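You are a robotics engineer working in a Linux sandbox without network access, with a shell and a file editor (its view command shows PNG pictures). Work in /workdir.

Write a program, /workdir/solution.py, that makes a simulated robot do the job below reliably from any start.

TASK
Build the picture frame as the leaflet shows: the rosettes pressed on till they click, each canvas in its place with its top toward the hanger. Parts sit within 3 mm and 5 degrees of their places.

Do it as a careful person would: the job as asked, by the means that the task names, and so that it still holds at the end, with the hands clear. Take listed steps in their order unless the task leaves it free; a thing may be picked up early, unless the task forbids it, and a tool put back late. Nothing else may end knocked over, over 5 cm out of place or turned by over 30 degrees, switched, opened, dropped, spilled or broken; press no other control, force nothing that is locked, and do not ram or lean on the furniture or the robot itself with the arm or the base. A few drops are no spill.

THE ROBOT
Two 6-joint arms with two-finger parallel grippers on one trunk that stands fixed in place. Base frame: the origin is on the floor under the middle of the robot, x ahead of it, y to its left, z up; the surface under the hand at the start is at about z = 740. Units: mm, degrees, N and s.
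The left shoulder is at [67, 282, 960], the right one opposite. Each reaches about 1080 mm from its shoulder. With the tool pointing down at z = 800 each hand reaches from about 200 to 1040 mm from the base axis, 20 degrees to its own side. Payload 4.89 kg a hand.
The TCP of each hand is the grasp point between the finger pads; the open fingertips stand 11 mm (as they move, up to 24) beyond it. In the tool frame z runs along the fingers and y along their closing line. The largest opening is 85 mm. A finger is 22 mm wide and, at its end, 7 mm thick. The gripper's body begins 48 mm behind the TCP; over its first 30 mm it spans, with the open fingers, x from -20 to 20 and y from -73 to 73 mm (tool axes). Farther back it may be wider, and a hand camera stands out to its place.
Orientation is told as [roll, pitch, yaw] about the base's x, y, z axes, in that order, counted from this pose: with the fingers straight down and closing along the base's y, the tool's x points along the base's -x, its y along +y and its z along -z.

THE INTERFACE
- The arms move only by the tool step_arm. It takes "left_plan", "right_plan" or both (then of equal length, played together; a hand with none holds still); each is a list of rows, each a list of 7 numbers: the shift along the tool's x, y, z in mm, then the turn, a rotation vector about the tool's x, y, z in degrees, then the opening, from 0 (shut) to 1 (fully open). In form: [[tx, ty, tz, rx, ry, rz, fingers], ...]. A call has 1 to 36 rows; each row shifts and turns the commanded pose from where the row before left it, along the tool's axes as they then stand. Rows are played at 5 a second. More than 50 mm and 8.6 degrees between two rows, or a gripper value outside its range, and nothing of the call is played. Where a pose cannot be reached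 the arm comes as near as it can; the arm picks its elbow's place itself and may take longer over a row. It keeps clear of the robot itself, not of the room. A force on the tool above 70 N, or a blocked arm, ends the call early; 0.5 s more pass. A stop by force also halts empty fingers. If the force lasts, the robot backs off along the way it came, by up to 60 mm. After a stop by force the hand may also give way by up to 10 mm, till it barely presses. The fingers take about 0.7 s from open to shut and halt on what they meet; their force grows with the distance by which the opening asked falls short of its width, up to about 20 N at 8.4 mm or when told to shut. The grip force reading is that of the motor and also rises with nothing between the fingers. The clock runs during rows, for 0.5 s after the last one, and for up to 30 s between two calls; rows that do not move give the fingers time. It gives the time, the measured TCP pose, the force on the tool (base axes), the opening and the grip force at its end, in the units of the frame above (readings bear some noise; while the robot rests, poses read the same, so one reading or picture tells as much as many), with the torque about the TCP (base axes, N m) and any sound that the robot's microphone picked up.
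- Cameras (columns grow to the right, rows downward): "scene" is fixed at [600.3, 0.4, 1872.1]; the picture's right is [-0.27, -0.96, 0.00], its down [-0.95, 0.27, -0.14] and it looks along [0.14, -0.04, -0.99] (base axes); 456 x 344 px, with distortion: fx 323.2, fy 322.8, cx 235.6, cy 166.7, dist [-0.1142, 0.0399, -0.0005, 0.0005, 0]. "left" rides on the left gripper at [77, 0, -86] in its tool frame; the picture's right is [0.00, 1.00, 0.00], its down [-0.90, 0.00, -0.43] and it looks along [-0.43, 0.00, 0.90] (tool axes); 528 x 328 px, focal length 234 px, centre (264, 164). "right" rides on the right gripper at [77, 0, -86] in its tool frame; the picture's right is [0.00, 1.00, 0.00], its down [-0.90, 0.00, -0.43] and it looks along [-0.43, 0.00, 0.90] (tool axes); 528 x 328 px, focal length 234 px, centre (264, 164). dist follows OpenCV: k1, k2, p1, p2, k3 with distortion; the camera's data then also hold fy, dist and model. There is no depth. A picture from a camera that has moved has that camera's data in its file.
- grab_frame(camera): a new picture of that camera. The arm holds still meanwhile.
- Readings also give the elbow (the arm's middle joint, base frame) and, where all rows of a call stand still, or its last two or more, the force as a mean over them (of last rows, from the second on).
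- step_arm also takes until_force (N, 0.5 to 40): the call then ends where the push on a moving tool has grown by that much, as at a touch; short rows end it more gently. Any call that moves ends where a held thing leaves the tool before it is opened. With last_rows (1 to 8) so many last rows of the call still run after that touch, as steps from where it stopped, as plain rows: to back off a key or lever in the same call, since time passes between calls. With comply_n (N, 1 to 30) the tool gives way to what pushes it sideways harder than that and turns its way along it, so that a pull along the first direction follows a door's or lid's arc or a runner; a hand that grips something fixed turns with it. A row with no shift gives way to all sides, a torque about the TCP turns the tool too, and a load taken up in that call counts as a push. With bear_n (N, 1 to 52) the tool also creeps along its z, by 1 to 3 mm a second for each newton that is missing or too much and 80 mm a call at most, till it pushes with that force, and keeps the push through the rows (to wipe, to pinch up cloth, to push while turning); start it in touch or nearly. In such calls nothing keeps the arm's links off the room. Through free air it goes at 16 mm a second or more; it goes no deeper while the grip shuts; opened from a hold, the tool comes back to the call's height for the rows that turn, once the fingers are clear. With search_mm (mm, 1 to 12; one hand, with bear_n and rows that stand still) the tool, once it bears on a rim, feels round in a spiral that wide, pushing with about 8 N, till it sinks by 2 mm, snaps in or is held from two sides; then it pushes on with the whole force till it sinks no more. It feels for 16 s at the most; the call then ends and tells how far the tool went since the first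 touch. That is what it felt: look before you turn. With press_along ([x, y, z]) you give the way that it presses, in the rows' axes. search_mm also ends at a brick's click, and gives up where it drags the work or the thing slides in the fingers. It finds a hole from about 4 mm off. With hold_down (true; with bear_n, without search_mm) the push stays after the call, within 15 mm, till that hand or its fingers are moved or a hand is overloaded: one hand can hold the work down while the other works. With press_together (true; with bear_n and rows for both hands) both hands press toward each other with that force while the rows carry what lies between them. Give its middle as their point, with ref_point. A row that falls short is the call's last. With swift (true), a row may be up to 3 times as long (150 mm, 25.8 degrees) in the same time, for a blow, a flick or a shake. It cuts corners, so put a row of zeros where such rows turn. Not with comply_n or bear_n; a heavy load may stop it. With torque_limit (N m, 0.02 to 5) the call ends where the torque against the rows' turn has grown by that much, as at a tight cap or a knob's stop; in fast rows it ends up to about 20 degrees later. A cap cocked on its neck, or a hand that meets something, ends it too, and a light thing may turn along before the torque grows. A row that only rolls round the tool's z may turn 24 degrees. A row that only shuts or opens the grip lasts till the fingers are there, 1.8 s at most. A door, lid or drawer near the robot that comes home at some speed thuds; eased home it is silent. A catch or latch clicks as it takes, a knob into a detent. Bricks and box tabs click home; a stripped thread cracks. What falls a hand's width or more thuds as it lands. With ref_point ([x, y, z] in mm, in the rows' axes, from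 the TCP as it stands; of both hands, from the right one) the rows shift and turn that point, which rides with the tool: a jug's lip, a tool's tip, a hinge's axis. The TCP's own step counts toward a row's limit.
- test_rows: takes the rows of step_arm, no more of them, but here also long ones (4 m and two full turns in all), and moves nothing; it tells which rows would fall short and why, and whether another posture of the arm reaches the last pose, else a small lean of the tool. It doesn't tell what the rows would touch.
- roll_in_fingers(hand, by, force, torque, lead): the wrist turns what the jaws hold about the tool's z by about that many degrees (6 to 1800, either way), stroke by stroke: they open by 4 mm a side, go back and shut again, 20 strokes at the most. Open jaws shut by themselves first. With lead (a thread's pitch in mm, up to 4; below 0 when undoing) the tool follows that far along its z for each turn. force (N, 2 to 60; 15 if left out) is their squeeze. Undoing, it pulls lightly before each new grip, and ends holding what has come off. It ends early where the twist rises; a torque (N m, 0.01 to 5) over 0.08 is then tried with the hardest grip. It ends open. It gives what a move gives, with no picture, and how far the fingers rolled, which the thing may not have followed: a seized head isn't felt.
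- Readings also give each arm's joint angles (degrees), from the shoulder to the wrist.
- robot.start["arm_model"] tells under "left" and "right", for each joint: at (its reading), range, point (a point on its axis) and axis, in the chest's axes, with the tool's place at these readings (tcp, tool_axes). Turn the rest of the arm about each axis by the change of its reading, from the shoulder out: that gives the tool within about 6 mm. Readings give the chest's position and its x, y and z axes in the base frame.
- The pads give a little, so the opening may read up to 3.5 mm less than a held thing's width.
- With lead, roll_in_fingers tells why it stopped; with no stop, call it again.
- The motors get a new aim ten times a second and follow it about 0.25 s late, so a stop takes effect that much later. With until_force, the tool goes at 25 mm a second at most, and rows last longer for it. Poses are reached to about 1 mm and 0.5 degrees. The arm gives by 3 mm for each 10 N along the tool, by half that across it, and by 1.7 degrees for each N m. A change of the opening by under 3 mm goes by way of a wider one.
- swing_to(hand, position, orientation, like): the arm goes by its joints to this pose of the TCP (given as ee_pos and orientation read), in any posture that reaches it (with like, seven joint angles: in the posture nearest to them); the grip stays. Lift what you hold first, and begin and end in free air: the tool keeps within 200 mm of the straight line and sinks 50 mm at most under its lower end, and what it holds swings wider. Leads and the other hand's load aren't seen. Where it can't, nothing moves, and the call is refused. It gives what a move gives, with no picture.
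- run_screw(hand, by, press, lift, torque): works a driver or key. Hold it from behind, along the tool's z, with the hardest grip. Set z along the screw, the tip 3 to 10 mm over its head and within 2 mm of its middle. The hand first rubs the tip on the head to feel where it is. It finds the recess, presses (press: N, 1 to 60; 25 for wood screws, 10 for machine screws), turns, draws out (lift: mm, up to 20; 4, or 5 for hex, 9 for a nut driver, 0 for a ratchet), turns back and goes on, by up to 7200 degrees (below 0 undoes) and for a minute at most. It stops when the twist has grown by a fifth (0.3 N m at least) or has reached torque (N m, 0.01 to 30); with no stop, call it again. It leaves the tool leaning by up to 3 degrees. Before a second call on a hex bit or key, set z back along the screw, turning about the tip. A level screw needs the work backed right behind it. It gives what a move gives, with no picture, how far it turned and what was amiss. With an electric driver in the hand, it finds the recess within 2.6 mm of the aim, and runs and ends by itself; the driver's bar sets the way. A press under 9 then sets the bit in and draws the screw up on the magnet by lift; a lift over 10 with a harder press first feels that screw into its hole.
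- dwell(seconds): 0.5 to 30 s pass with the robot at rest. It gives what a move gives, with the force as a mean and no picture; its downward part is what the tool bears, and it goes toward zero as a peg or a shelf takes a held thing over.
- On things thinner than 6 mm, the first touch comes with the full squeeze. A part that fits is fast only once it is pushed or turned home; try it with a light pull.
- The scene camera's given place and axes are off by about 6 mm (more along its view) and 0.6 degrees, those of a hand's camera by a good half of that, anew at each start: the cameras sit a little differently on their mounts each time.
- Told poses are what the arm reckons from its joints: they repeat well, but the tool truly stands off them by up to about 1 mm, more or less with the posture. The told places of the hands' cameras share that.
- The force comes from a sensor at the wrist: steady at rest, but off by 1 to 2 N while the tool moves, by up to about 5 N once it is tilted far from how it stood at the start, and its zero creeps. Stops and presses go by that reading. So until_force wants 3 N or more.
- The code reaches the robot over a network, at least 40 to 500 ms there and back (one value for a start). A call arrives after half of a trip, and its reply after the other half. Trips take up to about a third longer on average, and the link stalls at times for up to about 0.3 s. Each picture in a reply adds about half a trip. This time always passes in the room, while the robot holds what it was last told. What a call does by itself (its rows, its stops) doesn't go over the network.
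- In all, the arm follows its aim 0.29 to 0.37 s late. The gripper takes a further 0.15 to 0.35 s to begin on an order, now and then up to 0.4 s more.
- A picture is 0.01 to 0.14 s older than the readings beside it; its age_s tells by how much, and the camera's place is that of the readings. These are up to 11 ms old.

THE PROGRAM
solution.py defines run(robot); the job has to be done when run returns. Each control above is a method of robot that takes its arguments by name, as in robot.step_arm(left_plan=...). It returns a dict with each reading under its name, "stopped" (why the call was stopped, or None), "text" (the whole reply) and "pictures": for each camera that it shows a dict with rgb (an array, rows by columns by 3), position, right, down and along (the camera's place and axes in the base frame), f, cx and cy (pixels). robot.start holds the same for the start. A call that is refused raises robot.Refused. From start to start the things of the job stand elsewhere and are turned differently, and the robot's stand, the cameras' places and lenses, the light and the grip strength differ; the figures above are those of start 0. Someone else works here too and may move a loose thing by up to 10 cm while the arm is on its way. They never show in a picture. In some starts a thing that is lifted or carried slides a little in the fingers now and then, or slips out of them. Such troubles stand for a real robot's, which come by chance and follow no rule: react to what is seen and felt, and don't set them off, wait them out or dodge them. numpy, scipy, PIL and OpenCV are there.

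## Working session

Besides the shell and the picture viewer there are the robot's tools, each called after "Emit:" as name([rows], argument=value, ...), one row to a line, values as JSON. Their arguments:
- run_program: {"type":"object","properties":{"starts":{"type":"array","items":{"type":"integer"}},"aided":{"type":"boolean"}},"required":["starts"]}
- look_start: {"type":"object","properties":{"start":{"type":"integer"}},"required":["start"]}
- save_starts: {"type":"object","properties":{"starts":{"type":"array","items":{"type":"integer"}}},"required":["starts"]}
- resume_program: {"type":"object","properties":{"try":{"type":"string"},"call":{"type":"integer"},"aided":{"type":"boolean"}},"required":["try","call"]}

Start 0 reads:
clock: 0.0
left_ee_pos: [620.2, 315.5, 1064.3]
left_orientation: [-0.2, 0.0, 0.1]
left_force: [0.0, 0.0, 0.0]
left_moment: [0.0, 0.0, 0.0]
left_finger_gap: 85.0
left_gripper_force: 0.1
left_joint angles: [-3.1, 9.3, 0.0, 91.4, 100.7, 89.8, -3.1]
left_elbow: [129.1, 417.0, 1378.8]
right_ee_pos: [658.0, -224.4, 988.7]
right_orientation: [0.0, -0.1, 0.0]
right_force: [0.0, 0.0, 0.0]
right_moment: [0.0, 0.0, 0.0]
right_finger_gap: 85.0
right_gripper_force: 0.0
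right_joint angles: [5.8, 19.9, 0.0, 89.4, 109.3, 90.0, 5.8]
right_elbow: [203.1, -397.7, 1360.0]
chest position: [0.0, -0.1, 960.1]
chest axes: [[1.0, -0.0002, 0.0], [0.0002, 1.0, 0.0], [0.0, 0.0, 1.0]]
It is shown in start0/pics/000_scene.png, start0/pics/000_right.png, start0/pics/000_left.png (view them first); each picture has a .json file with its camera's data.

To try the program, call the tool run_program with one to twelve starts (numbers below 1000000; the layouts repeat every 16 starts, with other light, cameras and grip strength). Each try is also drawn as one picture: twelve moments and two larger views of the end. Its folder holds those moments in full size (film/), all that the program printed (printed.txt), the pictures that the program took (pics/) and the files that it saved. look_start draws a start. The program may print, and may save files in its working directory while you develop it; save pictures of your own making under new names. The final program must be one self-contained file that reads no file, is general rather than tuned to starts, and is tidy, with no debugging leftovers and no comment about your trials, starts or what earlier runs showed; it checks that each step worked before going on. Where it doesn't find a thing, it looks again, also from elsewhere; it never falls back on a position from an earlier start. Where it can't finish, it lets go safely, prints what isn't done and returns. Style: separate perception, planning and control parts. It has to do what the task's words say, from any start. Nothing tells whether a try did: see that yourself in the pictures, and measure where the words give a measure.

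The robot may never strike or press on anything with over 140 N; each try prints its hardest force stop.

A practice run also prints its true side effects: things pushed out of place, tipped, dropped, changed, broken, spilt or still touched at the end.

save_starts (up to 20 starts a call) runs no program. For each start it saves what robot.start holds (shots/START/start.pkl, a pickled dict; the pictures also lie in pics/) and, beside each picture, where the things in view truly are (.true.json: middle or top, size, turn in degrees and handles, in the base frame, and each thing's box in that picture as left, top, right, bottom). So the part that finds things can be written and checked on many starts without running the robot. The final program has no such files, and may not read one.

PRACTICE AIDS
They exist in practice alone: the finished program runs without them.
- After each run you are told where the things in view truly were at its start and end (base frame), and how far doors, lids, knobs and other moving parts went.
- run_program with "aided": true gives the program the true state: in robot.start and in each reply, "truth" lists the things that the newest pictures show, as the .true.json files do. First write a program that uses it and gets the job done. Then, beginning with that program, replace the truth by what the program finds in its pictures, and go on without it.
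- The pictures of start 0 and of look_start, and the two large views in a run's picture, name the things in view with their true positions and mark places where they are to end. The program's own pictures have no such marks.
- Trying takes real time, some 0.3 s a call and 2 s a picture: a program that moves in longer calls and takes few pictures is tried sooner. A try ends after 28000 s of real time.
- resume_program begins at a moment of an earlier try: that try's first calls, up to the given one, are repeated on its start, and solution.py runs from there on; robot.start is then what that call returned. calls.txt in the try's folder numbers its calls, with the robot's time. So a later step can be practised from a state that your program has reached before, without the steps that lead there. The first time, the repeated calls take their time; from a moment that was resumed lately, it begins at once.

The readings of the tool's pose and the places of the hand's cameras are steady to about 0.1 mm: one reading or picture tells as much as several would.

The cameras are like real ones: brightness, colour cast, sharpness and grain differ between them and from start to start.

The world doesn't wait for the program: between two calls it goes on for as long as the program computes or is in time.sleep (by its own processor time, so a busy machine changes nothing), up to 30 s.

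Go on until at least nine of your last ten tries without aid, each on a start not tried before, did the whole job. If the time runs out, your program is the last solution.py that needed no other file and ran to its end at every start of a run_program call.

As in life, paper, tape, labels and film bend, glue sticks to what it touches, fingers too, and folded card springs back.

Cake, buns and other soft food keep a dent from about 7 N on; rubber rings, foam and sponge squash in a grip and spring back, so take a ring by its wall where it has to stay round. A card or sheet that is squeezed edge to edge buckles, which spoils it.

```bash
cd /workdir; ls -laR . | head -50; cat start0/pics/*.json; nproc; free -g
```

```text
.:
total 16
drwxr-xr-x  4 agent agent 4096 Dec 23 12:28 .
drwxr-xr-x 22 root  root  4096 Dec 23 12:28 ..
drwxr-xr-x  2 agent agent 4096 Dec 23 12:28 pics
drwxr-xr-x  3 agent agent 4096 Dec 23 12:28 start0

./pics:
total 8
drwxr-xr-x 2 agent agent 4096 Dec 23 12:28 .
drwxr-xr-x 4 agent agent 4096 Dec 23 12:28 ..

./start0:
total 12
drwxr-xr-x 3 agent agent 4096 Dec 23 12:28 .
drwxr-xr-x 4 agent agent 4096 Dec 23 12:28 ..
drwxr-xr-x 2 agent agent 4096 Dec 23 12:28 pics

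./start0/pics:
total 804
drwxr-xr-x 2 agent agent   4096 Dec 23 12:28 .
drwxr-xr-x 3 agent agent   4096 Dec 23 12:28 ..
-rw-r--r-- 1 agent agent    194 Jan  1  1970 000_left.json
-rw-r--r-- 1 agent agent 278446 Jan  1  1970 000_left.png
-rw-r--r-- 1 agent agent    193 Jan  1  1970 000_right.json
-rw-r--r-- 1 agent agent 252555 Jan  1  1970 000_right.png
-rw-r--r-- 1 agent agent    273 Jan  1  1970 000_scene.json
-rw-r--r-- 1 agent agent 266964 Jan  1  1970 000_scene.png
{"position": [543.6, 315.6, 1150.8], "right": [-0.0017, 1.0, -0.0019], "down": [0.9025, 0.0024, 0.4307], "along": [0.4307, -0.001, -0.9025], "f": 234.0, "cx": 264.0, "cy": 164.0, "age_s": 0.041}{"position": [581.6, -223.7, 1073.8], "right": [-0.0005, 1.0, 0.0019], "down": [0.902, -0.0003, 0.4316], "along": [0.4316, 0.0019, -0.902], "f": 234.0, "cx": 264.0, "cy": 164.0, "age_s": 0.049}{"position": [600.3, 0.4, 1872.1], "right": [-0.2682, -0.9634, 0.0], "down": [-0.9533, 0.2654, -0.1441], "along": [0.1389, -0.0387, -0.9896], "f": 323.2, "cx": 235.6, "cy": 166.7, "fy": 322.8, "dist": [-0.1142, 0.0399, -0.0005, 0.0005, 0], "model": "radial", "age_s": 0.09}2
               total        used        free      shared  buff/cache   available
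Mem:               3           0           3           0           0           3
Swap:              0           0           0
```

View /workdir/start0/pics/000_scene.png

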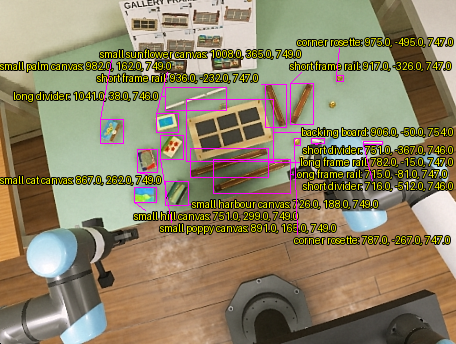

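View /workdir/start0/pics/000_right.png

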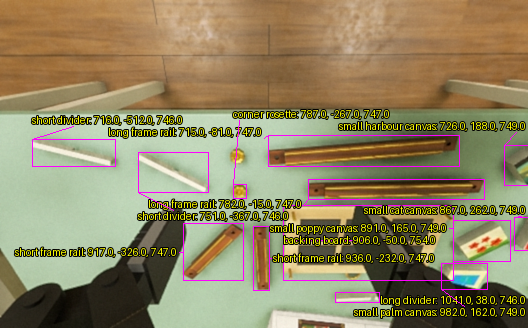

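View /workdir/start0/pics/000_left.png

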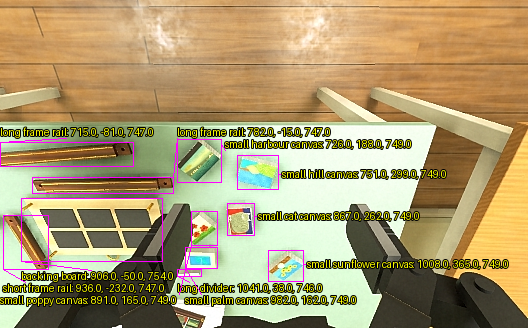

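Emit:
save_starts(starts=[0,1,2,3,4,5,6,7,8,9,10,11,12,13,14,15])

```text
shots/0: start.pkl, pics/000_scene.true.json, pics/000_right.true.json, pics/000_left.true.json
shots/1: start.pkl, pics/000_scene.true.json, pics/000_right.true.json, pics/000_left.true.json
shots/2: start.pkl, pics/000_scene.true.json, pics/000_right.true.json, pics/000_left.true.json
shots/3: start.pkl, pics/000_scene.true.json, pics/000_right.true.json, pics/000_left.true.json
shots/4: start.pkl, pics/000_scene.true.json, pics/000_right.true.json, pics/000_left.true.json
shots/5: start.pkl, pics/000_scene.true.json, pics/000_right.true.json, pics/000_left.true.json
shots/6: start.pkl, pics/000_scene.true.json, pics/000_right.true.json, pics/000_left.true.json
shots/7: start.pkl, pics/000_scene.true.json, pics/000_right.true.json, pics/000_left.true.json
shots/8: start.pkl, pics/000_scene.true.json, pics/000_right.true.json, pics/000_left.true.json
shots/9: start.pkl, pics/000_scene.true.json, pics/000_right.true.json, pics/000_left.true.json
shots/10: start.pkl, pics/000_scene.true.json, pics/000_right.true.json, pics/000_left.true.json
shots/11: start.pkl, pics/000_scene.true.json, pics/000_right.true.json, pics/000_left.true.json
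shots/12: start.pkl, pics/000_scene.true.json, pics/000_right.true.json, pics/000_left.true.json
shots/13: start.pkl, pics/000_scene.true.json, pics/000_right.true.json, pics/000_left.true.json
shots/14: start.pkl, pics/000_scene.true.json, pics/000_right.true.json, pics/000_left.true.json
shots/15: start.pkl, pics/000_scene.true.json, pics/000_right.true.json, pics/000_left.true.json
```

Emit:
look_start(start=1)

```text
clock: 0.0
left_ee_pos: [546.5, 268.3, 1078.4]
left_orientation: [0.0, 0.1, 0.0]
left_force: [0.0, 0.0, 0.0]
left_moment: [0.0, 0.0, 0.0]
left_finger_gap: 85.0
left_gripper_force: 0.1
left_joint angles: [2.1, 0.7, 0.0, 98.8, 99.4, 90.0, 2.1]
left_elbow: [65.0, 413.0, 1385.0]
right_ee_pos: [594.0, -249.1, 1031.2]
right_orientation: [0.0, 0.0, -0.1]
right_force: [0.0, 0.0, 0.0]
right_moment: [0.0, 0.0, 0.0]
right_finger_gap: 85.0
right_gripper_force: 0.0
right_joint angles: [3.9, 9.1, 0.0, 96.7, 105.8, 90.0, 4.0]
right_elbow: [126.1, -408.0, 1380.1]
chest position: [0.2, 0.1, 960.0]
chest axes: [[1.0, -0.0002, 0.0], [0.0002, 1.0, 0.0], [0.0, 0.0, 1.0]]
pictures: runs/002_start1/pics/000_scene.png, runs/002_start1/pics/000_right.png, runs/002_start1/pics/000_left.png
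```

```bash
cd /workdir; ls -R shots/0 runs; cat shots/0/pics/000_scene.true.json; echo; python3 -c "
import pickle
d=pickle.load(open('shots/0/start.pkl','rb'))
for k,v in d.items():
    if k=='pictures':
        for c,p in v.items(): print(c,{a:(b.shape if a=='rgb' else b) for a,b in p.items()})
    else: print(k,':',v)
"; python3 -V; python3 -c "
import cv2,numpy,scipy,PIL;print(cv2.__version__,numpy.__version__,scipy.__version__,PIL.__version__)"; pip list 2>/dev/null
```

```text
runs:
002_start1

runs/002_start1:
pics

runs/002_start1/pics:
000_left.json
000_left.png
000_right.json
000_right.png
000_scene.json
000_scene.png

shots/0:
pics
start.pkl

shots/0/pics:
000_left.json
000_left.png
000_left.true.json
000_right.json
000_right.png
000_right.true.json
000_scene.json
000_scene.png
000_scene.true.json
{"time_s": 0.0, "things": [{"name": "backing board", "centre": [906.0, -50.0, 754.0], "size": [279.0, 182.0, 29.0], "yaw": -90.0, "tilt": 0, "foot_top_z": [740.0, 769.0], "box": [186, 99, 273, 161]}, {"name": "long frame rail", "centre": [715.0, -81.0, 747.0], "size": [279.0, 23.0, 14.0], "yaw": -85.0, "tilt": 0, "foot_top_z": [740.0, 754.0], "box": [213, 159, 290, 193]}, {"name": "short frame rail", "centre": [936.0, -232.0, 747.0], "size": [159.0, 23.0, 14.0], "yaw": 2.0, "tilt": 0, "foot_top_z": [740.0, 754.0], "box": [265, 84, 286, 127]}, {"name": "long frame rail", "centre": [782.0, -15.0, 747.0], "size": [279.0, 23.0, 14.0], "yaw": -89.0, "tilt": 0, "foot_top_z": [740.0, 754.0], "box": [190, 148, 268, 177]}, {"name": "short frame rail", "centre": [917.0, -326.0, 747.0], "size": [159.0, 23.0, 14.0], "yaw": -41.0, "tilt": 0, "foot_top_z": [740.0, 754.0], "box": [290, 83, 313, 124]}, {"name": "long divider", "centre": [1041.0, 38.0, 746.0], "size": [229.0, 8.0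, 13.0], "yaw": -86.0, "tilt": 0, "foot_top_z": [740.0, 753.0], "box": [165, 87, 226, 110]}, {"name": "short divider", "centre": [751.0, -367.0, 746.0], "size": [110.0, 8.0, 13.0], "yaw": -122.0, "tilt": 0, "foot_top_z": [740.0, 753.0], "box": [311, 138, 324, 143]}, {"name": "short divider", "centre": [716.0, -512.0, 746.0], "size": [110.0, 8.0, 13.0], "yaw": 74.0, "tilt": 0, "foot_top_z": [740.0, 753.0], "box": [363, 141, 382, 144]}, {"name": "small hill canvas", "centre": [751.0, 299.0, 749.0], "size": [70.0, 50.0, 18.0], "yaw": -105.0, "tilt": 0, "foot_top_z": [740.0, 758.0], "box": [134, 187, 156, 202]}, {"name": "small palm canvas", "centre": [982.0, 162.0, 749.0], "size": [70.0, 50.0, 18.0], "yaw": 88.0, "tilt": 0, "foot_top_z": [740.0, 758.0], "box": [156, 113, 178, 132]}, {"name": "small sunflower canvas", "centre": [1008.0, 365.0, 749.0], "size": [70.0, 50.0, 18.0], "yaw": -40.0, "tilt": 0, "foot_top_z": [740.0, 758.0], "box": [100, 119, 123, 143]}, {"name": "small harbour canvas", "centre": [726.0, 188.0, 749.0], "size": [70.0, 50.0, 18.0], "yaw": 136.0, "tilt": 0, "foot_top_z": [740.0, 758.0], "box": [165, 181, 188, 205]}, {"name": "small cat canvas", "centre": [867.0, 262.0, 749.0], "size": [70.0, 50.0, 18.0], "yaw": 4.0, "tilt": 0, "foot_top_z": [740.0, 758.0], "box": [137, 149, 157, 172]}, {"name": "small poppy canvas", "centre": [891.0, 165.0, 749.0], "size": [70.0, 50.0, 18.0], "yaw": 132.0, "tilt": 0, "foot_top_z": [740.0, 758.0], "box": [160, 135, 183, 159]}, {"name": "corner rosette", "centre": [787.0, -267.0, 747.0], "size": [23.0, 23.0, 14.0], "yaw": -52.0, "tilt": 0, "foot_top_z": [740.0, 753.0], "box": [294, 138, 300, 145]}, {"name": "corner rosette", "centre": [975.0, -495.0, 747.0], "size": [23.0, 23.0, 14.0], "yaw": 52.0, "tilt": 0, "foot_top_z":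 [740.0, 753.0], "box": [336, 75, 343, 81]}]}
stopped : None
text : clock: 0.0
left_ee_pos: [620.2, 315.5, 1064.3]
left_orientation: [-0.2, 0.0, 0.1]
left_force: [0.0, 0.0, 0.0]
left_moment: [0.0, 0.0, 0.0]
left_finger_gap: 85.0
left_gripper_force: 0.1
left_joint angles: [-3.1, 9.3, 0.0, 91.4, 100.7, 89.8, -3.1]
left_elbow: [129.1, 417.0, 1378.8]
right_ee_pos: [658.0, -224.4, 988.7]
right_orientation: [0.0, -0.1, 0.0]
right_force: [0.0, 0.0, 0.0]
right_moment: [0.0, 0.0, 0.0]
right_finger_gap: 85.0
right_gripper_force: 0.0
right_joint angles: [5.8, 19.9, 0.0, 89.4, 109.3, 90.0, 5.8]
right_elbow: [203.1, -397.7, 1360.0]
chest position: [0.0, -0.1, 960.1]
chest axes: [[1.0, -0.0002, 0.0], [0.0002, 1.0, 0.0], [0.0, 0.0, 1.0]]
clock : 0.0
left_ee_pos : [620.2, 315.5, 1064.3]
left_orientation : [-0.2, 0.0, 0.1]
left_force : [0.0, 0.0, 0.0]
left_moment : [0.0, 0.0, 0.0]
left_finger_gap : 85.0
left_gripper_force : 0.1
left_joint angles : [-3.1, 9.3, 0.0, 91.4, 100.7, 89.8, -3.1]
left_elbow : [129.1, 417.0, 1378.8]
right_ee_pos : [658.0, -224.4, 988.7]
right_orientation : [0.0, -0.1, 0.0]
right_force : [0.0, 0.0, 0.0]
right_moment : [0.0, 0.0, 0.0]
right_finger_gap : 85.0
right_gripper_force : 0.0
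right_joint angles : [5.8, 19.9, 0.0, 89.4, 109.3, 90.0, 5.8]
right_elbow : [203.1, -397.7, 1360.0]
chest position : [0.0, -0.1, 960.1]
chest axes : [[1.0, -0.0002, 0.0], [0.0002, 1.0, 0.0], [0.0, 0.0, 1.0]]
scene {'position': array([6.0030e+02, 4.0000e-01, 1.8721e+03]), 'right': array([-0.2682, -0.9634,  0.    ]), 'down': array([-0.9533,  0.2654, -0.1441]), 'along': array([ 0.1389, -0.0387, -0.9896]), 'f': 323.2, 'cx': 235.6, 'cy': 166.7, 'fy': 322.8, 'dist': array([-0.1142,  0.0399, -0.0005,  0.0005,  0.    ]), 'model': 'radial', 'age_s': 0.09, 'rgb': (344, 456, 3)}
right {'position': array([ 581.6, -223.7, 1073.8]), 'right': array([-5.0e-04,  1.0e+00,  1.9e-03]), 'down': array([ 9.020e-01, -3.000e-04,  4.316e-01]), 'along': array([ 0.4316,  0.0019, -0.902 ]), 'f': 234.0, 'cx': 264.0, 'cy': 164.0, 'age_s': 0.049, 'rgb': (328, 528, 3)}
left {'position': array([ 543.6,  315.6, 1150.8]), 'right': array([-0.0017,  1.    , -0.0019]), 'down': array([0.9025, 0.0024, 0.4307]), 'along': array([ 0.4307, -0.001 , -0.9025]), 'f': 234.0, 'cx': 264.0, 'cy': 164.0, 'age_s': 0.041, 'rgb': (328, 528, 3)}
arm_model : {'left': {'at': [-3.13, 9.29, 0.0, 91.43, 100.71, 89.82, -3.06], 'range': [[-170.0, 170.0], [-95.0, 112.0], [0.0, 0.0], [2.0, 164.0], [-66.0, 273.0], [-170.0, 170.0], [-175.0, 175.0]], 'point': [[60.0, 420.0, 0.0], [67.5, 282.2, 0.0], [67.5, 282.2, 0.0], [128.9, 416.8, 419.4], [513.4, 437.8, 346.5], [520.4, 311.0, 346.5], [620.2, 316.1, 246.5]], 'axis': [[0.0, 0.0, -1.0], [-0.0546, 0.9985, 0.0], [0.0, 0.0, 0.0], [-0.0546, 0.9985, 0.0], [0.0546, -0.9985, 0.0], [0.9985, 0.0546, -0.0001], [0.0, 0.0032, 1.0]], 'slides': [False, False, False, False, False, False, False], 'tcp': [620.2, 315.6, 104.5], 'tool_axes': [[-1.0, -0.0012, 0.0], [-0.0012, 1.0, -0.0032], [0.0, -0.0032, -1.0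]]}, 'right': {'at': [5.84, 19.86, 0.0, 89.37, 109.29, 89.97, 5.85], 'range': [[-170.0, 170.0], [-95.0, 112.0], [0.0, 0.0], [2.0, 164.0], [-66.0, 273.0], [-170.0, 170.0], [-175.0, 175.0]], 'point': [[60.0, -420.0, 0.0], [46.0, -282.7, 0.0], [46.0, -282.7, 0.0], [202.9, -398.4, 399.7], [571.1, -360.7, 270.6], [558.2, -234.4, 270.6], [657.8, -224.1, 170.7]], 'axis': [[0.0, 0.0, 1.0], [-0.1017, 0.9948, 0.0], [0.0, 0.0, 0.0], [-0.1017, 0.9948, 0.0], [0.1017, -0.9948, 0.0], [-0.9948, -0.1017, -0.001], [0.0009, 0.0006, -1.0]], 'slides': [False, False, False, False, False, False, False], 'tcp': [657.9, -224.1, 28.6], 'tool_axes': [[-1.0, 0.0002, -0.0009], [0.0002, 1.0, 0.0006], [0.0009, 0.0006, -1.0]]}}
Python 3.13.15
4.12.0 2.3.5 1.16.1 12.3.0
```

```bash
cd /workdir; mkdir -p tmp; python3 -c "
import cv2,numpy as np
for k in range(4):
    ims=[cv2.resize(cv2.imread(f'shots/{s}/pics/000_scene.png'),None,fx=2,fy=2,interpolation=cv2.INTER_CUBIC) for s in range(4*k,4*k+4)]
    cv2.imwrite(f'tmp/m{k}.png',np.vstack([np.hstack(ims[:2]),np.hstack(ims[2:])]))
"
```

```text
(no output)
```

View /workdir/tmp/m0.png

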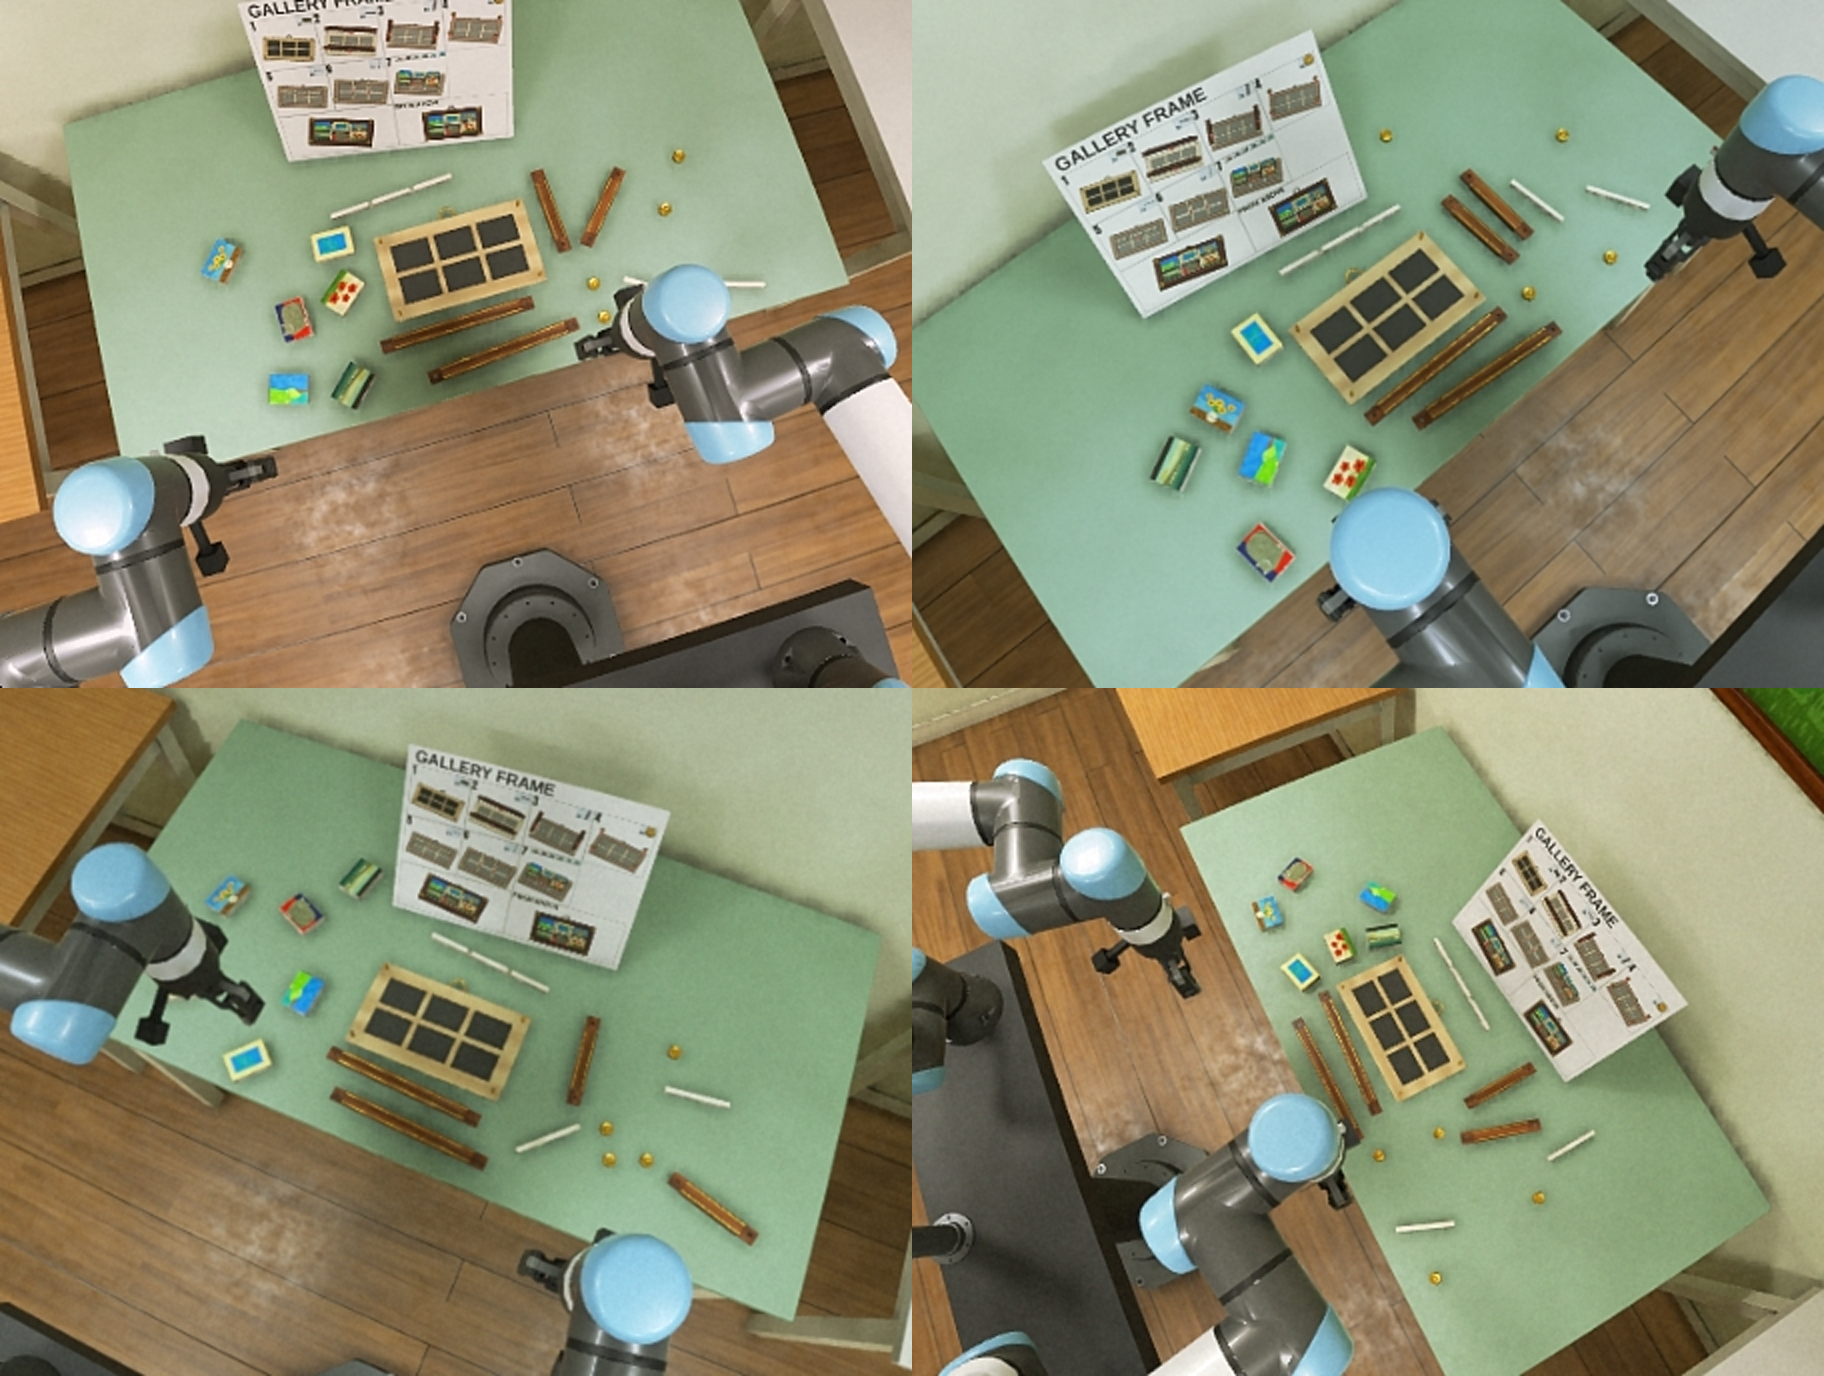

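View /workdir/tmp/m1.png

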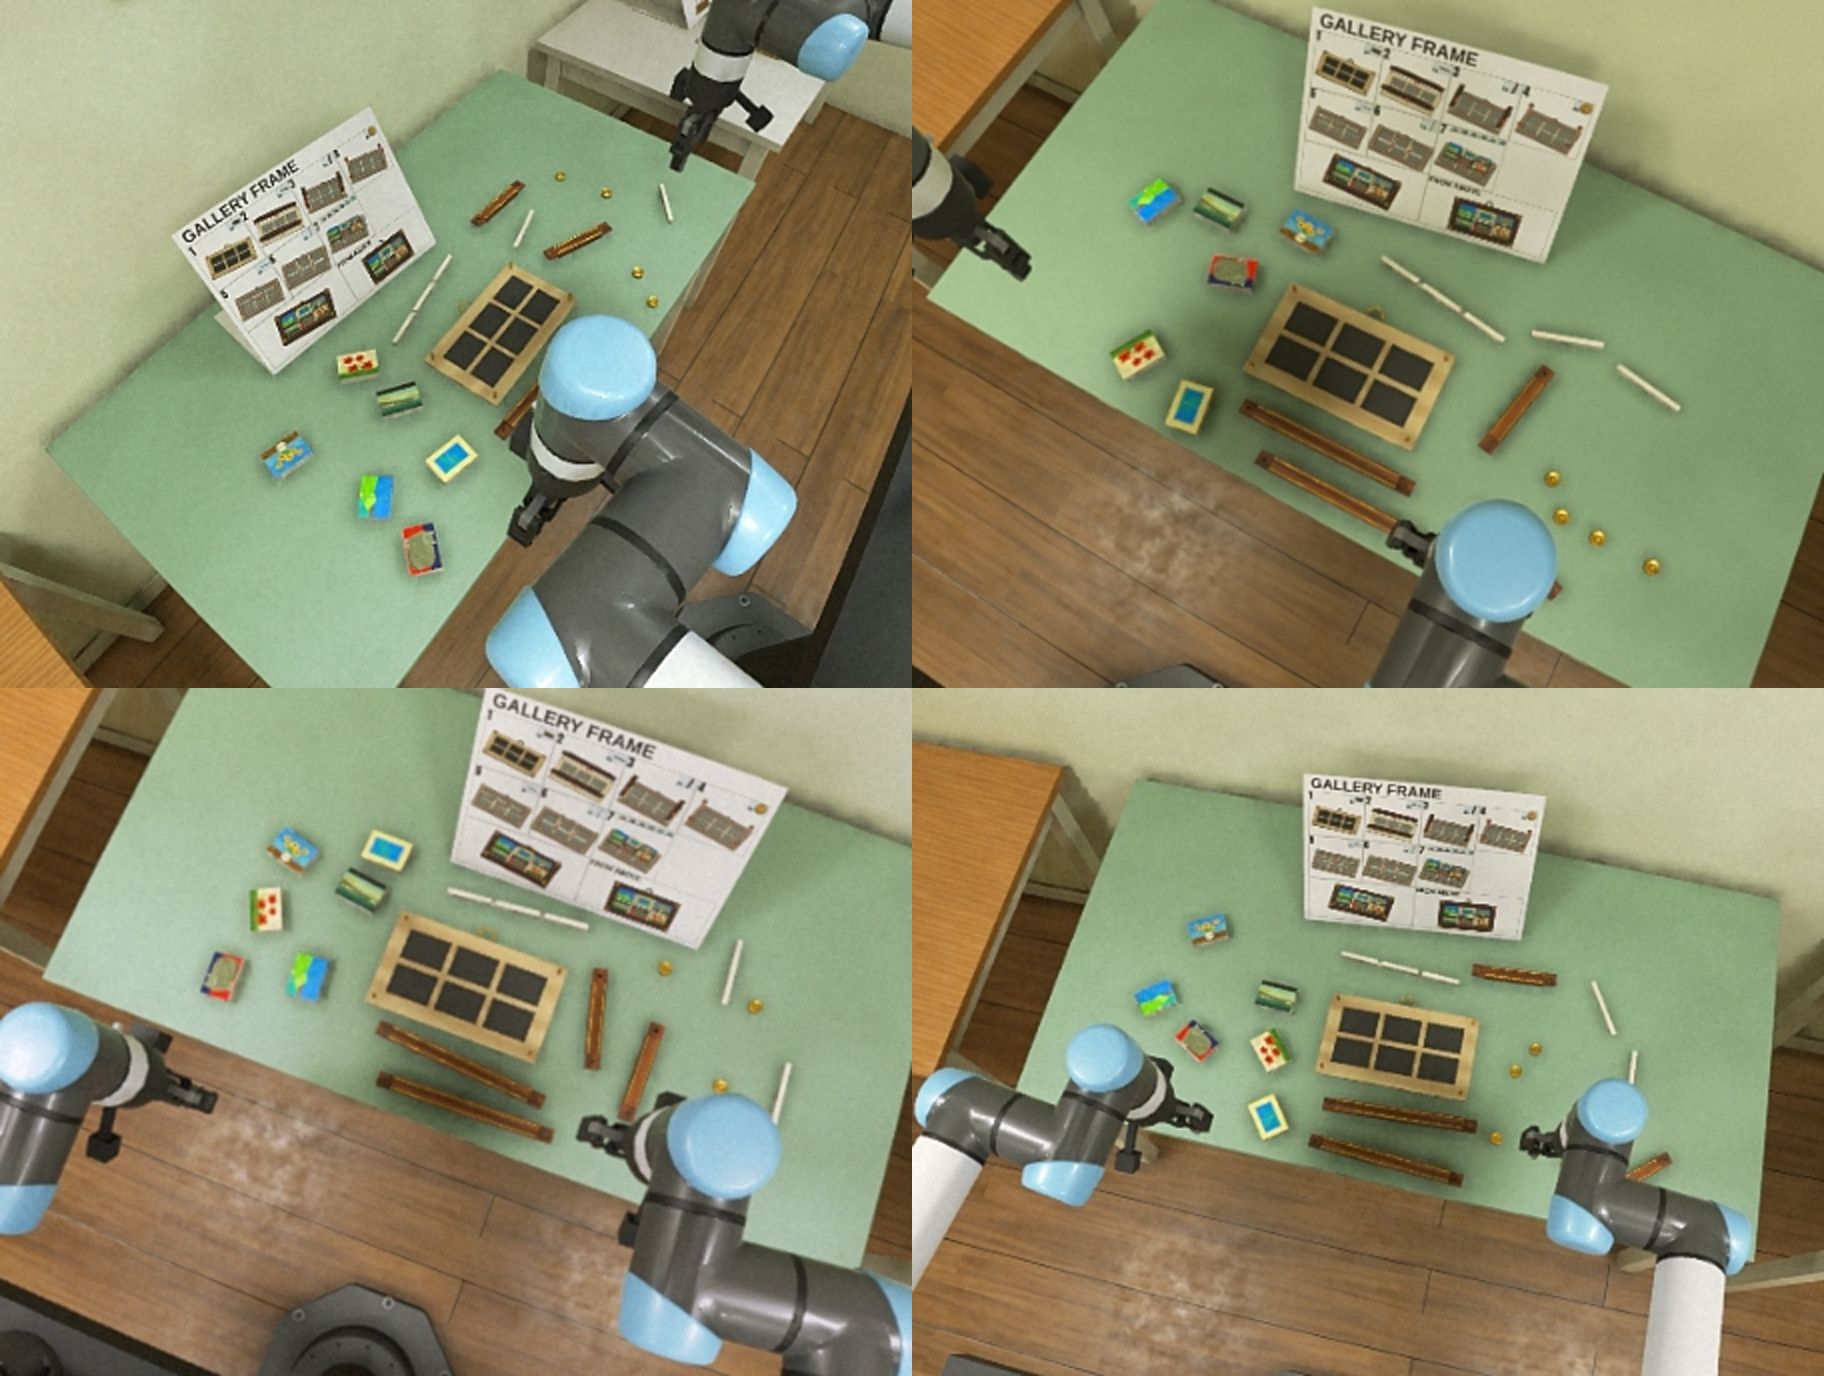

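```bash
cd /workdir; python3 -c "
import json
for s in range(16):
    T={}
    for c in ['scene','left','right']:
        for t in json.load(open(f'shots/{s}/pics/000_{c}.true.json'))['things']:
            T[(t['name'],tuple(t['centre']))]=t
    print(s,len(T))
    print('   '+'; '.join(f\"{k[0].replace('small ','').replace(' canvas','').replace('frame ','').replace('corner ','')} {t['centre'][0]:.0f},{t['centre'][1]:.0f},{t['yaw']:.0f}\" for k,t in sorted(T.items())))
    print('   ',set(t['foot_top_z'][0] for t in T.values()), set(tuple(t['size']) for t in T.values()), set(k for t in T.values() for k in t)-{'name','centre','size','yaw','tilt','foot_top_z','box'}, set(t['tilt'] for t in T.values()))
"
```

```text
0 16
   backing board 906,-50,-90; rosette 787,-267,-52; rosette 975,-495,52; long divider 1041,38,-86; long rail 715,-81,-85; long rail 782,-15,-89; short divider 716,-512,74; short divider 751,-367,-122; short rail 917,-326,-41; short rail 936,-232,2; cat 867,262,4; harbour 726,188,136; hill 751,299,-105; palm 982,162,88; poppy 891,165,132; sunflower 1008,365,-40
    {740.0} {(159.0, 23.0, 14.0), (23.0, 23.0, 14.0), (279.0, 23.0, 14.0), (229.0, 8.0, 13.0), (110.0, 8.0, 13.0), (70.0, 50.0, 18.0), (279.0, 182.0, 29.0)} set() {0}
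1 16
   backing board 856,8,-90; rosette 726,-190,39; rosette 1105,-207,145; long divider 994,-16,-97; long rail 669,-48,85; long rail 731,2,-90; short divider 756,-431,-149; short divider 840,-318,8; short rail 862,-206,4; short rail 879,-260,0; cat 675,379,8; harbour 863,406,-60; hill 785,301,-58; palm 942,194,-1; poppy 685,215,-70; sunflower 890,307,-156
    {740.0} {(159.0, 23.0, 14.0), (23.0, 23.0, 14.0), (279.0, 23.0, 14.0), (229.0, 8.0, 13.0), (110.0, 8.0, 13.0), (70.0, 50.0, 18.0), (279.0, 182.0, 29.0)} set() {0}
2 16
   backing board 852,106,-90; rosette 740,-234,-95; rosette 762,-290,101; long divider 989,73,84; long rail 665,85,-93; long rail 727,122,-93; short divider 735,-131,-46; short divider 891,-336,-83; short rail 727,-410,74; short rail 881,-140,6; cat 950,424,-115; harbour 1057,356,168; hill 811,348,177; palm 665,379,138; poppy 738,563,119; sunflower 930,570,-14
    {740.0} {(159.0, 23.0, 14.0), (23.0, 23.0, 14.0), (279.0, 23.0, 14.0), (229.0, 8.0, 13.0), (110.0, 8.0, 13.0), (70.0, 50.0, 18.0), (279.0, 182.0, 29.0)} set() {0}
3 16
   backing board 856,0,-90; rosette 674,-459,-123; rosette 809,-229,-160; long divider 1003,22,89; long rail 663,-31,-89; long rail 728,-1,-93; short divider 702,-369,158; short divider 1027,-372,-180; short rail 917,-283,-18; short rail 963,-204,1; cat 802,422,26; harbour 906,191,-16; hill 940,283,121; palm 713,198,105; poppy 815,215,88; sunflower 706,359,-96
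    {740.0} {(159.0, 23.0, 14.0), (23.0, 23.0, 14.0), (279.0, 23.0, 14.0), (229.0, 8.0, 13.0), (110.0, 8.0, 13.0), (70.0, 50.0, 18.0), (279.0, 182.0, 29.0)} set() {0}
4 16
   backing board 848,-100,-88; rosette 864,-529,160; rosette 975,-513,110; long divider 1000,-66,-78; long rail 657,-103,-87; long rail 712,-62,-93; short divider 746,-580,-53; short divider 947,-328,105; short rail 839,-368,68; short rail 1033,-357,-93; cat 700,301,140; harbour 892,129,-125; hill 810,282,126; palm 754,159,78; poppy 995,122,-130; sunflower 974,319,78
    {740.0} {(159.0, 23.0, 14.0), (23.0, 23.0, 14.0), (279.0, 23.0, 14.0), (229.0, 8.0, 13.0), (110.0, 8.0, 13.0), (70.0, 50.0, 18.0), (279.0, 182.0, 29.0)} set() {0}
5 16
   backing board 844,-28,-88; rosette 768,-543,-170; rosette 773,-401,89; long divider 990,-104,81; long rail 651,-118,-89; long rail 707,-58,-89; short divider 1006,-440,80; short divider 1019,-302,108; short rail 699,-363,71; short rail 885,-279,-12; cat 876,201,110; harbour 961,280,-91; hill 925,383,161; palm 663,145,11; poppy 693,259,151; sunflower 990,135,-94
    {740.0} {(159.0, 23.0, 14.0), (23.0, 23.0, 14.0), (279.0, 23.0, 14.0), (229.0, 8.0, 13.0), (110.0, 8.0, 13.0), (70.0, 50.0, 18.0), (279.0, 182.0, 29.0)} set() {0}
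6 16
   backing board 846,27,-90; rosette 820,-393,56; rosette 961,-409,149; long divider 980,-6,-85; long rail 656,-35,-88; long rail 715,-6,-95; short divider 836,-484,-178; short divider 1000,-358,-178; short rail 799,-269,-1; short rail 854,-178,13; cat 714,391,4; harbour 921,239,-99; hill 761,264,-174; palm 998,225,88; poppy 839,369,-154; sunflower 946,370,-106
    {740.0} {(159.0, 23.0, 14.0), (23.0, 23.0, 14.0), (279.0, 23.0, 14.0), (229.0, 8.0, 13.0), (110.0, 8.0, 13.0), (70.0, 50.0, 18.0), (279.0, 182.0, 29.0)} set() {0}
7 16
   backing board 872,-45,-89; rosette 710,-381,-136; rosette 909,-293,9; long divider 1012,-16,-93; long rail 649,-69,-93; long rail 734,-76,-87; short divider 888,-473,0; short divider 1015,-404,-152; short rail 708,-497,130; short rail 1044,-230,94; cat 788,318,-120; harbour 904,197,-93; hill 852,420,-51; palm 678,151,-142; poppy 800,179,42; sunflower 1010,364,-61
    {740.0} {(159.0, 23.0, 14.0), (23.0, 23.0, 14.0), (279.0, 23.0, 14.0), (229.0, 8.0, 13.0), (110.0, 8.0, 13.0), (70.0, 50.0, 18.0), (279.0, 182.0, 29.0)} set() {0}
8 16
   backing board 855,-73,-93; rosette 798,-255,83; rosette 837,-566,-170; long divider 1031,-68,93; long rail 662,-138,-85; long rail 726,-94,-91; short divider 717,-527,-121; short divider 807,-452,-176; short rail 882,-365,-3; short rail 891,-305,5; cat 758,282,98; harbour 978,308,-177; hill 987,152,-76; palm 751,130,124; poppy 658,267,167; sunflower 882,149,49
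    {740.0} {(159.0, 23.0, 14.0), (23.0, 23.0, 14.0), (279.0, 23.0, 14.0), (229.0, 8.0, 13.0), (110.0, 8.0, 13.0), (70.0, 50.0, 18.0), (279.0, 182.0, 29.0)} set() {0}
9 16
   backing board 853,56,-90; rosette 819,-200,-41; rosette 930,-315,167; long divider 918,-115,-177; long rail 650,17,78; long rail 729,43,-88; short divider 681,-297,-1; short divider 837,-317,4; short rail 753,-433,136; short rail 939,-177,8; cat 993,397,-141; harbour 973,246,-160; hill 824,299,41; palm 678,239,-100; poppy 759,494,-123; sunflower 698,377,-55
    {740.0} {(159.0, 23.0, 14.0), (23.0, 23.0, 14.0), (279.0, 23.0, 14.0), (229.0, 8.0, 13.0), (110.0, 8.0, 13.0), (70.0, 50.0, 18.0), (279.0, 182.0, 29.0)} set() {0}
10 16
   backing board 864,10,-85; rosette 726,-171,64; rosette 751,-381,-145; long divider 1030,74,86; long rail 654,20,-87; long rail 728,-1,93; short divider 740,-480,-27; short divider 932,-305,-175; short rail 738,-221,178; short rail 961,-215,29; cat 882,424,153; harbour 663,326,-100; hill 848,309,-107; palm 686,228,-7; poppy 1039,310,-67; sunflower 943,274,-89
    {740.0} {(159.0, 23.0, 14.0), (23.0, 23.0, 14.0), (279.0, 23.0, 14.0), (229.0, 8.0, 13.0), (110.0, 8.0, 13.0), (70.0, 50.0, 18.0), (279.0, 182.0, 29.0)} set() {0}
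11 16
   backing board 843,58,-91; rosette 651,-245,-90; rosette 841,-245,44; long divider 1019,332,83; long rail 667,61,85; long rail 721,50,-90; short divider 737,-440,-22; short divider 887,-380,32; short rail 838,-163,21; short rail 974,-255,-19; cat 675,436,-66; harbour 1002,13,129; hill 887,494,-3; palm 664,268,173; poppy 798,405,-163; sunflower 898,352,76
    {740.0} {(159.0, 23.0, 14.0), (23.0, 23.0, 14.0), (279.0, 23.0, 14.0), (229.0, 8.0, 13.0), (110.0, 8.0, 13.0), (70.0, 50.0, 18.0), (279.0, 182.0, 29.0)} set() {0}
12 16
   backing board 866,43,-89; rosette 729,-163,52; rosette 850,-435,44; long divider 1004,120,-92; long rail 652,0,-93; long rail 718,18,-96; short divider 809,-276,79; short divider 904,-297,135; short rail 871,-146,-10; short rail 932,-208,-5; cat 700,394,-90; harbour 955,405,34; hill 844,439,63; palm 916,260,95; poppy 693,263,100; sunflower 836,284,-68
    {740.0} {(159.0, 23.0, 14.0), (23.0, 23.0, 14.0), (279.0, 23.0, 14.0), (229.0, 8.0, 13.0), (110.0, 8.0, 13.0), (70.0, 50.0, 18.0), (279.0, 182.0, 29.0)} set() {0}
13 16
   backing board 869,-20,-90; rosette 673,-211,50; rosette 691,-354,-23; long divider 1007,-3,88; long rail 661,-32,-88; long rail 741,-26,-87; short divider 768,-372,91; short divider 960,-408,-17; short rail 875,-293,6; short rail 925,-211,1; cat 883,202,-2; harbour 927,359,179; hill 701,398,-107; palm 817,317,-8; poppy 987,192,156; sunflower 834,468,121
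    {740.0} {(159.0, 23.0, 14.0), (23.0, 23.0, 14.0), (279.0, 23.0, 14.0), (229.0, 8.0, 13.0), (110.0, 8.0, 13.0), (70.0, 50.0, 18.0), (279.0, 182.0, 29.0)} set() {0}
14 16
   backing board 851,86,-91; rosette 748,-225,98; rosette 951,-123,65; long divider 979,156,-96; long rail 656,85,-94; long rail 720,86,-93; short divider 698,-155,-85; short divider 1025,27,95; short rail 817,-361,149; short rail 822,-112,-7; cat 687,440,139; harbour 961,354,-14; hill 843,452,105; palm 711,297,149; poppy 830,333,13; sunflower 963,504,21
    {740.0} {(159.0, 23.0, 14.0), (23.0, 23.0, 14.0), (279.0, 23.0, 14.0), (229.0, 8.0, 13.0), (110.0, 8.0, 13.0), (70.0, 50.0, 18.0), (279.0, 182.0, 29.0)} set() {0}
15 16
   backing board 850,-48,87; rosette 702,-299,-136; rosette 764,-374,25; long divider 1008,-27,-108; long rail 667,-120,-85; long rail 721,-50,-90; short divider 886,-369,-17; short divider 976,-278,-51; short rail 806,-243,4; short rail 823,-302,169; cat 725,182,-155; harbour 708,353,-110; hill 1047,282,-100; palm 821,176,176; poppy 925,240,133; sunflower 864,382,-44
    {740.0} {(159.0, 23.0, 14.0), (23.0, 23.0, 14.0), (279.0, 23.0, 14.0), (229.0, 8.0, 13.0), (110.0, 8.0, 13.0), (70.0, 50.0, 18.0), (279.0, 182.0, 29.0)} set() {0}
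```

```bash
cd /workdir; python3 -c "
import cv2,numpy as np
ims=[cv2.imread(f'shots/{s}/pics/000_scene.png') for s in range(8,16)]
im=np.vstack([np.hstack(ims[:4]),np.hstack(ims[4:])])
cv2.imwrite('tmp/a.png',im)
ims=[cv2.imread(f'shots/{s}/pics/000_{c}.png') for s,c in [(0,'left'),(1,'right'),(2,'left'),(3,'right'),(4,'left'),(5,'right'),(6,'left'),(7,'right'),(8,'left')]]
cv2.imwrite('tmp/b.png',np.vstack([np.hstack(ims[i:i+3]) for i in (0,3,6)]))
import pickle
for s in range(16):
    d=pickle.load(open(f'shots/{s}/start.pkl','rb'))
    print(s,d['left_ee_pos'],d['right_ee_pos'],[(c,p['rgb'].shape[:2],p['f'],p['cx'],p['cy'],p.get('dist')) for c,p in d['pictures'].items() if c!='scene'], d['pictures']['scene']['position'],d['pictures']['scene']['f'],d['pictures']['scene']['model'])
"
```

```text
0 [620.2, 315.5, 1064.3] [658.0, -224.4, 988.7] [('right', (328, 528), 234.0, 264.0, 164.0, None), ('left', (328, 528), 234.0, 264.0, 164.0, None)] [6.0030e+02 4.0000e-01 1.8721e+03] 323.2 radial
1 [546.5, 268.3, 1078.4] [594.0, -249.1, 1031.2] [('right', (328, 528), 234.0, 264.0, 164.0, None), ('left', (328, 528), 234.0, 264.0, 164.0, None)] [ 523.2  292.2 1838.5] 369.1 radial
2 [660.1, 312.3, 1073.3] [516.9, -217.3, 1072.9] [('right', (328, 528), 234.0, 264.0, 164.0, None), ('left', (328, 528), 234.0, 264.0, 164.0, None)] [ 461.5 -113.  1879. ] 360.6 radial
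3 [535.9, 166.6, 1042.7] [604.2, -195.3, 1056.3] [('right', (328, 528), 234.0, 264.0, 164.0, None), ('left', (328, 528), 234.0, 264.0, 164.0, None)] [ 639.5 -273.9 1822. ] 273.8 radial
4 [559.6, 213.9, 1050.1] [690.5, -389.9, 1051.6] [('right', (328, 528), 234.0, 264.0, 164.0, None), ('left', (328, 528), 234.0, 264.0, 164.0, None)] [ 494.8  441.2 1702.4] 308.4 radial
5 [673.2, 333.7, 1074.8] [616.3, -280.5, 1052.8] [('right', (328, 528), 234.0, 264.0, 164.0, None), ('left', (328, 528), 234.0, 264.0, 164.0, None)] [ 563.1 -229.9 1828.1] 379.2 radial
6 [536.7, 294.7, 995.2] [649.3, -238.1, 1052.9] [('right', (328, 528), 234.0, 264.0, 164.0, None), ('left', (328, 528), 234.0, 264.0, 164.0, None)] [ 565.7  -69.9 1871.6] 369.6 radial
7 [574.6, 223.1, 1085.1] [659.4, -337.1, 1011.0] [('right', (328, 528), 234.0, 264.0, 164.0, None), ('left', (328, 528), 234.0, 264.0, 164.0, None)] [ 374.7 -150.  2227.8] 427.7 radial
8 [568.6, 243.0, 1070.2] [499.6, -254.5, 1046.6] [('right', (328, 528), 234.0, 264.0, 164.0, None), ('left', (328, 528), 234.0, 264.0, 164.0, None)] [ 519.8 -114.8 1825.7] 369.1 radial
9 [612.8, 324.9, 1047.7] [616.3, -162.2, 1034.1] [('right', (328, 528), 234.0, 264.0, 164.0, None), ('left', (328, 528), 234.0, 264.0, 164.0, None)] [ 597.   281.2 1855.5] 378.9 radial
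10 [668.6, 287.0, 1075.8] [648.6, -313.3, 1036.2] [('right', (328, 528), 234.0, 264.0, 164.0, None), ('left', (328, 528), 234.0, 264.0, 164.0, None)] [ 594.9   -3.5 1849.3] 355.1 radial
11 [555.7, 239.2, 1038.2] [537.4, -159.2, 1066.2] [('right', (328, 528), 234.0, 264.0, 164.0, None), ('left', (328, 528), 234.0, 264.0, 164.0, None)] [ 530.9  -27.9 1863.3] 357.7 radial
12 [633.2, 400.1, 1048.1] [538.9, -154.1, 1045.8] [('right', (328, 528), 234.0, 264.0, 164.0, None), ('left', (328, 528), 234.0, 264.0, 164.0, None)] [ 582.4  122.  1842.4] 318.7 radial
13 [537.7, 158.6, 1058.6] [516.3, -216.7, 1041.1] [('right', (328, 528), 234.0, 264.0, 164.0, None), ('left', (328, 528), 234.0, 264.0, 164.0, None)] [ 481.5 -208.8 1848.5] 393.0 radial
14 [557.4, 324.6, 990.1] [651.3, -257.1, 995.4] [('right', (328, 528), 234.0, 264.0, 164.0, None), ('left', (328, 528), 234.0, 264.0, 164.0, None)] [ 515.7  204.6 1849.4] 345.2 radial
15 [559.3, 247.0, 1012.6] [657.6, -302.9, 1079.2] [('right', (328, 528), 234.0, 264.0, 164.0, None), ('left', (328, 528), 234.0, 264.0, 164.0, None)] [ 603.5   84.5 1839.8] 337.8 radial
```

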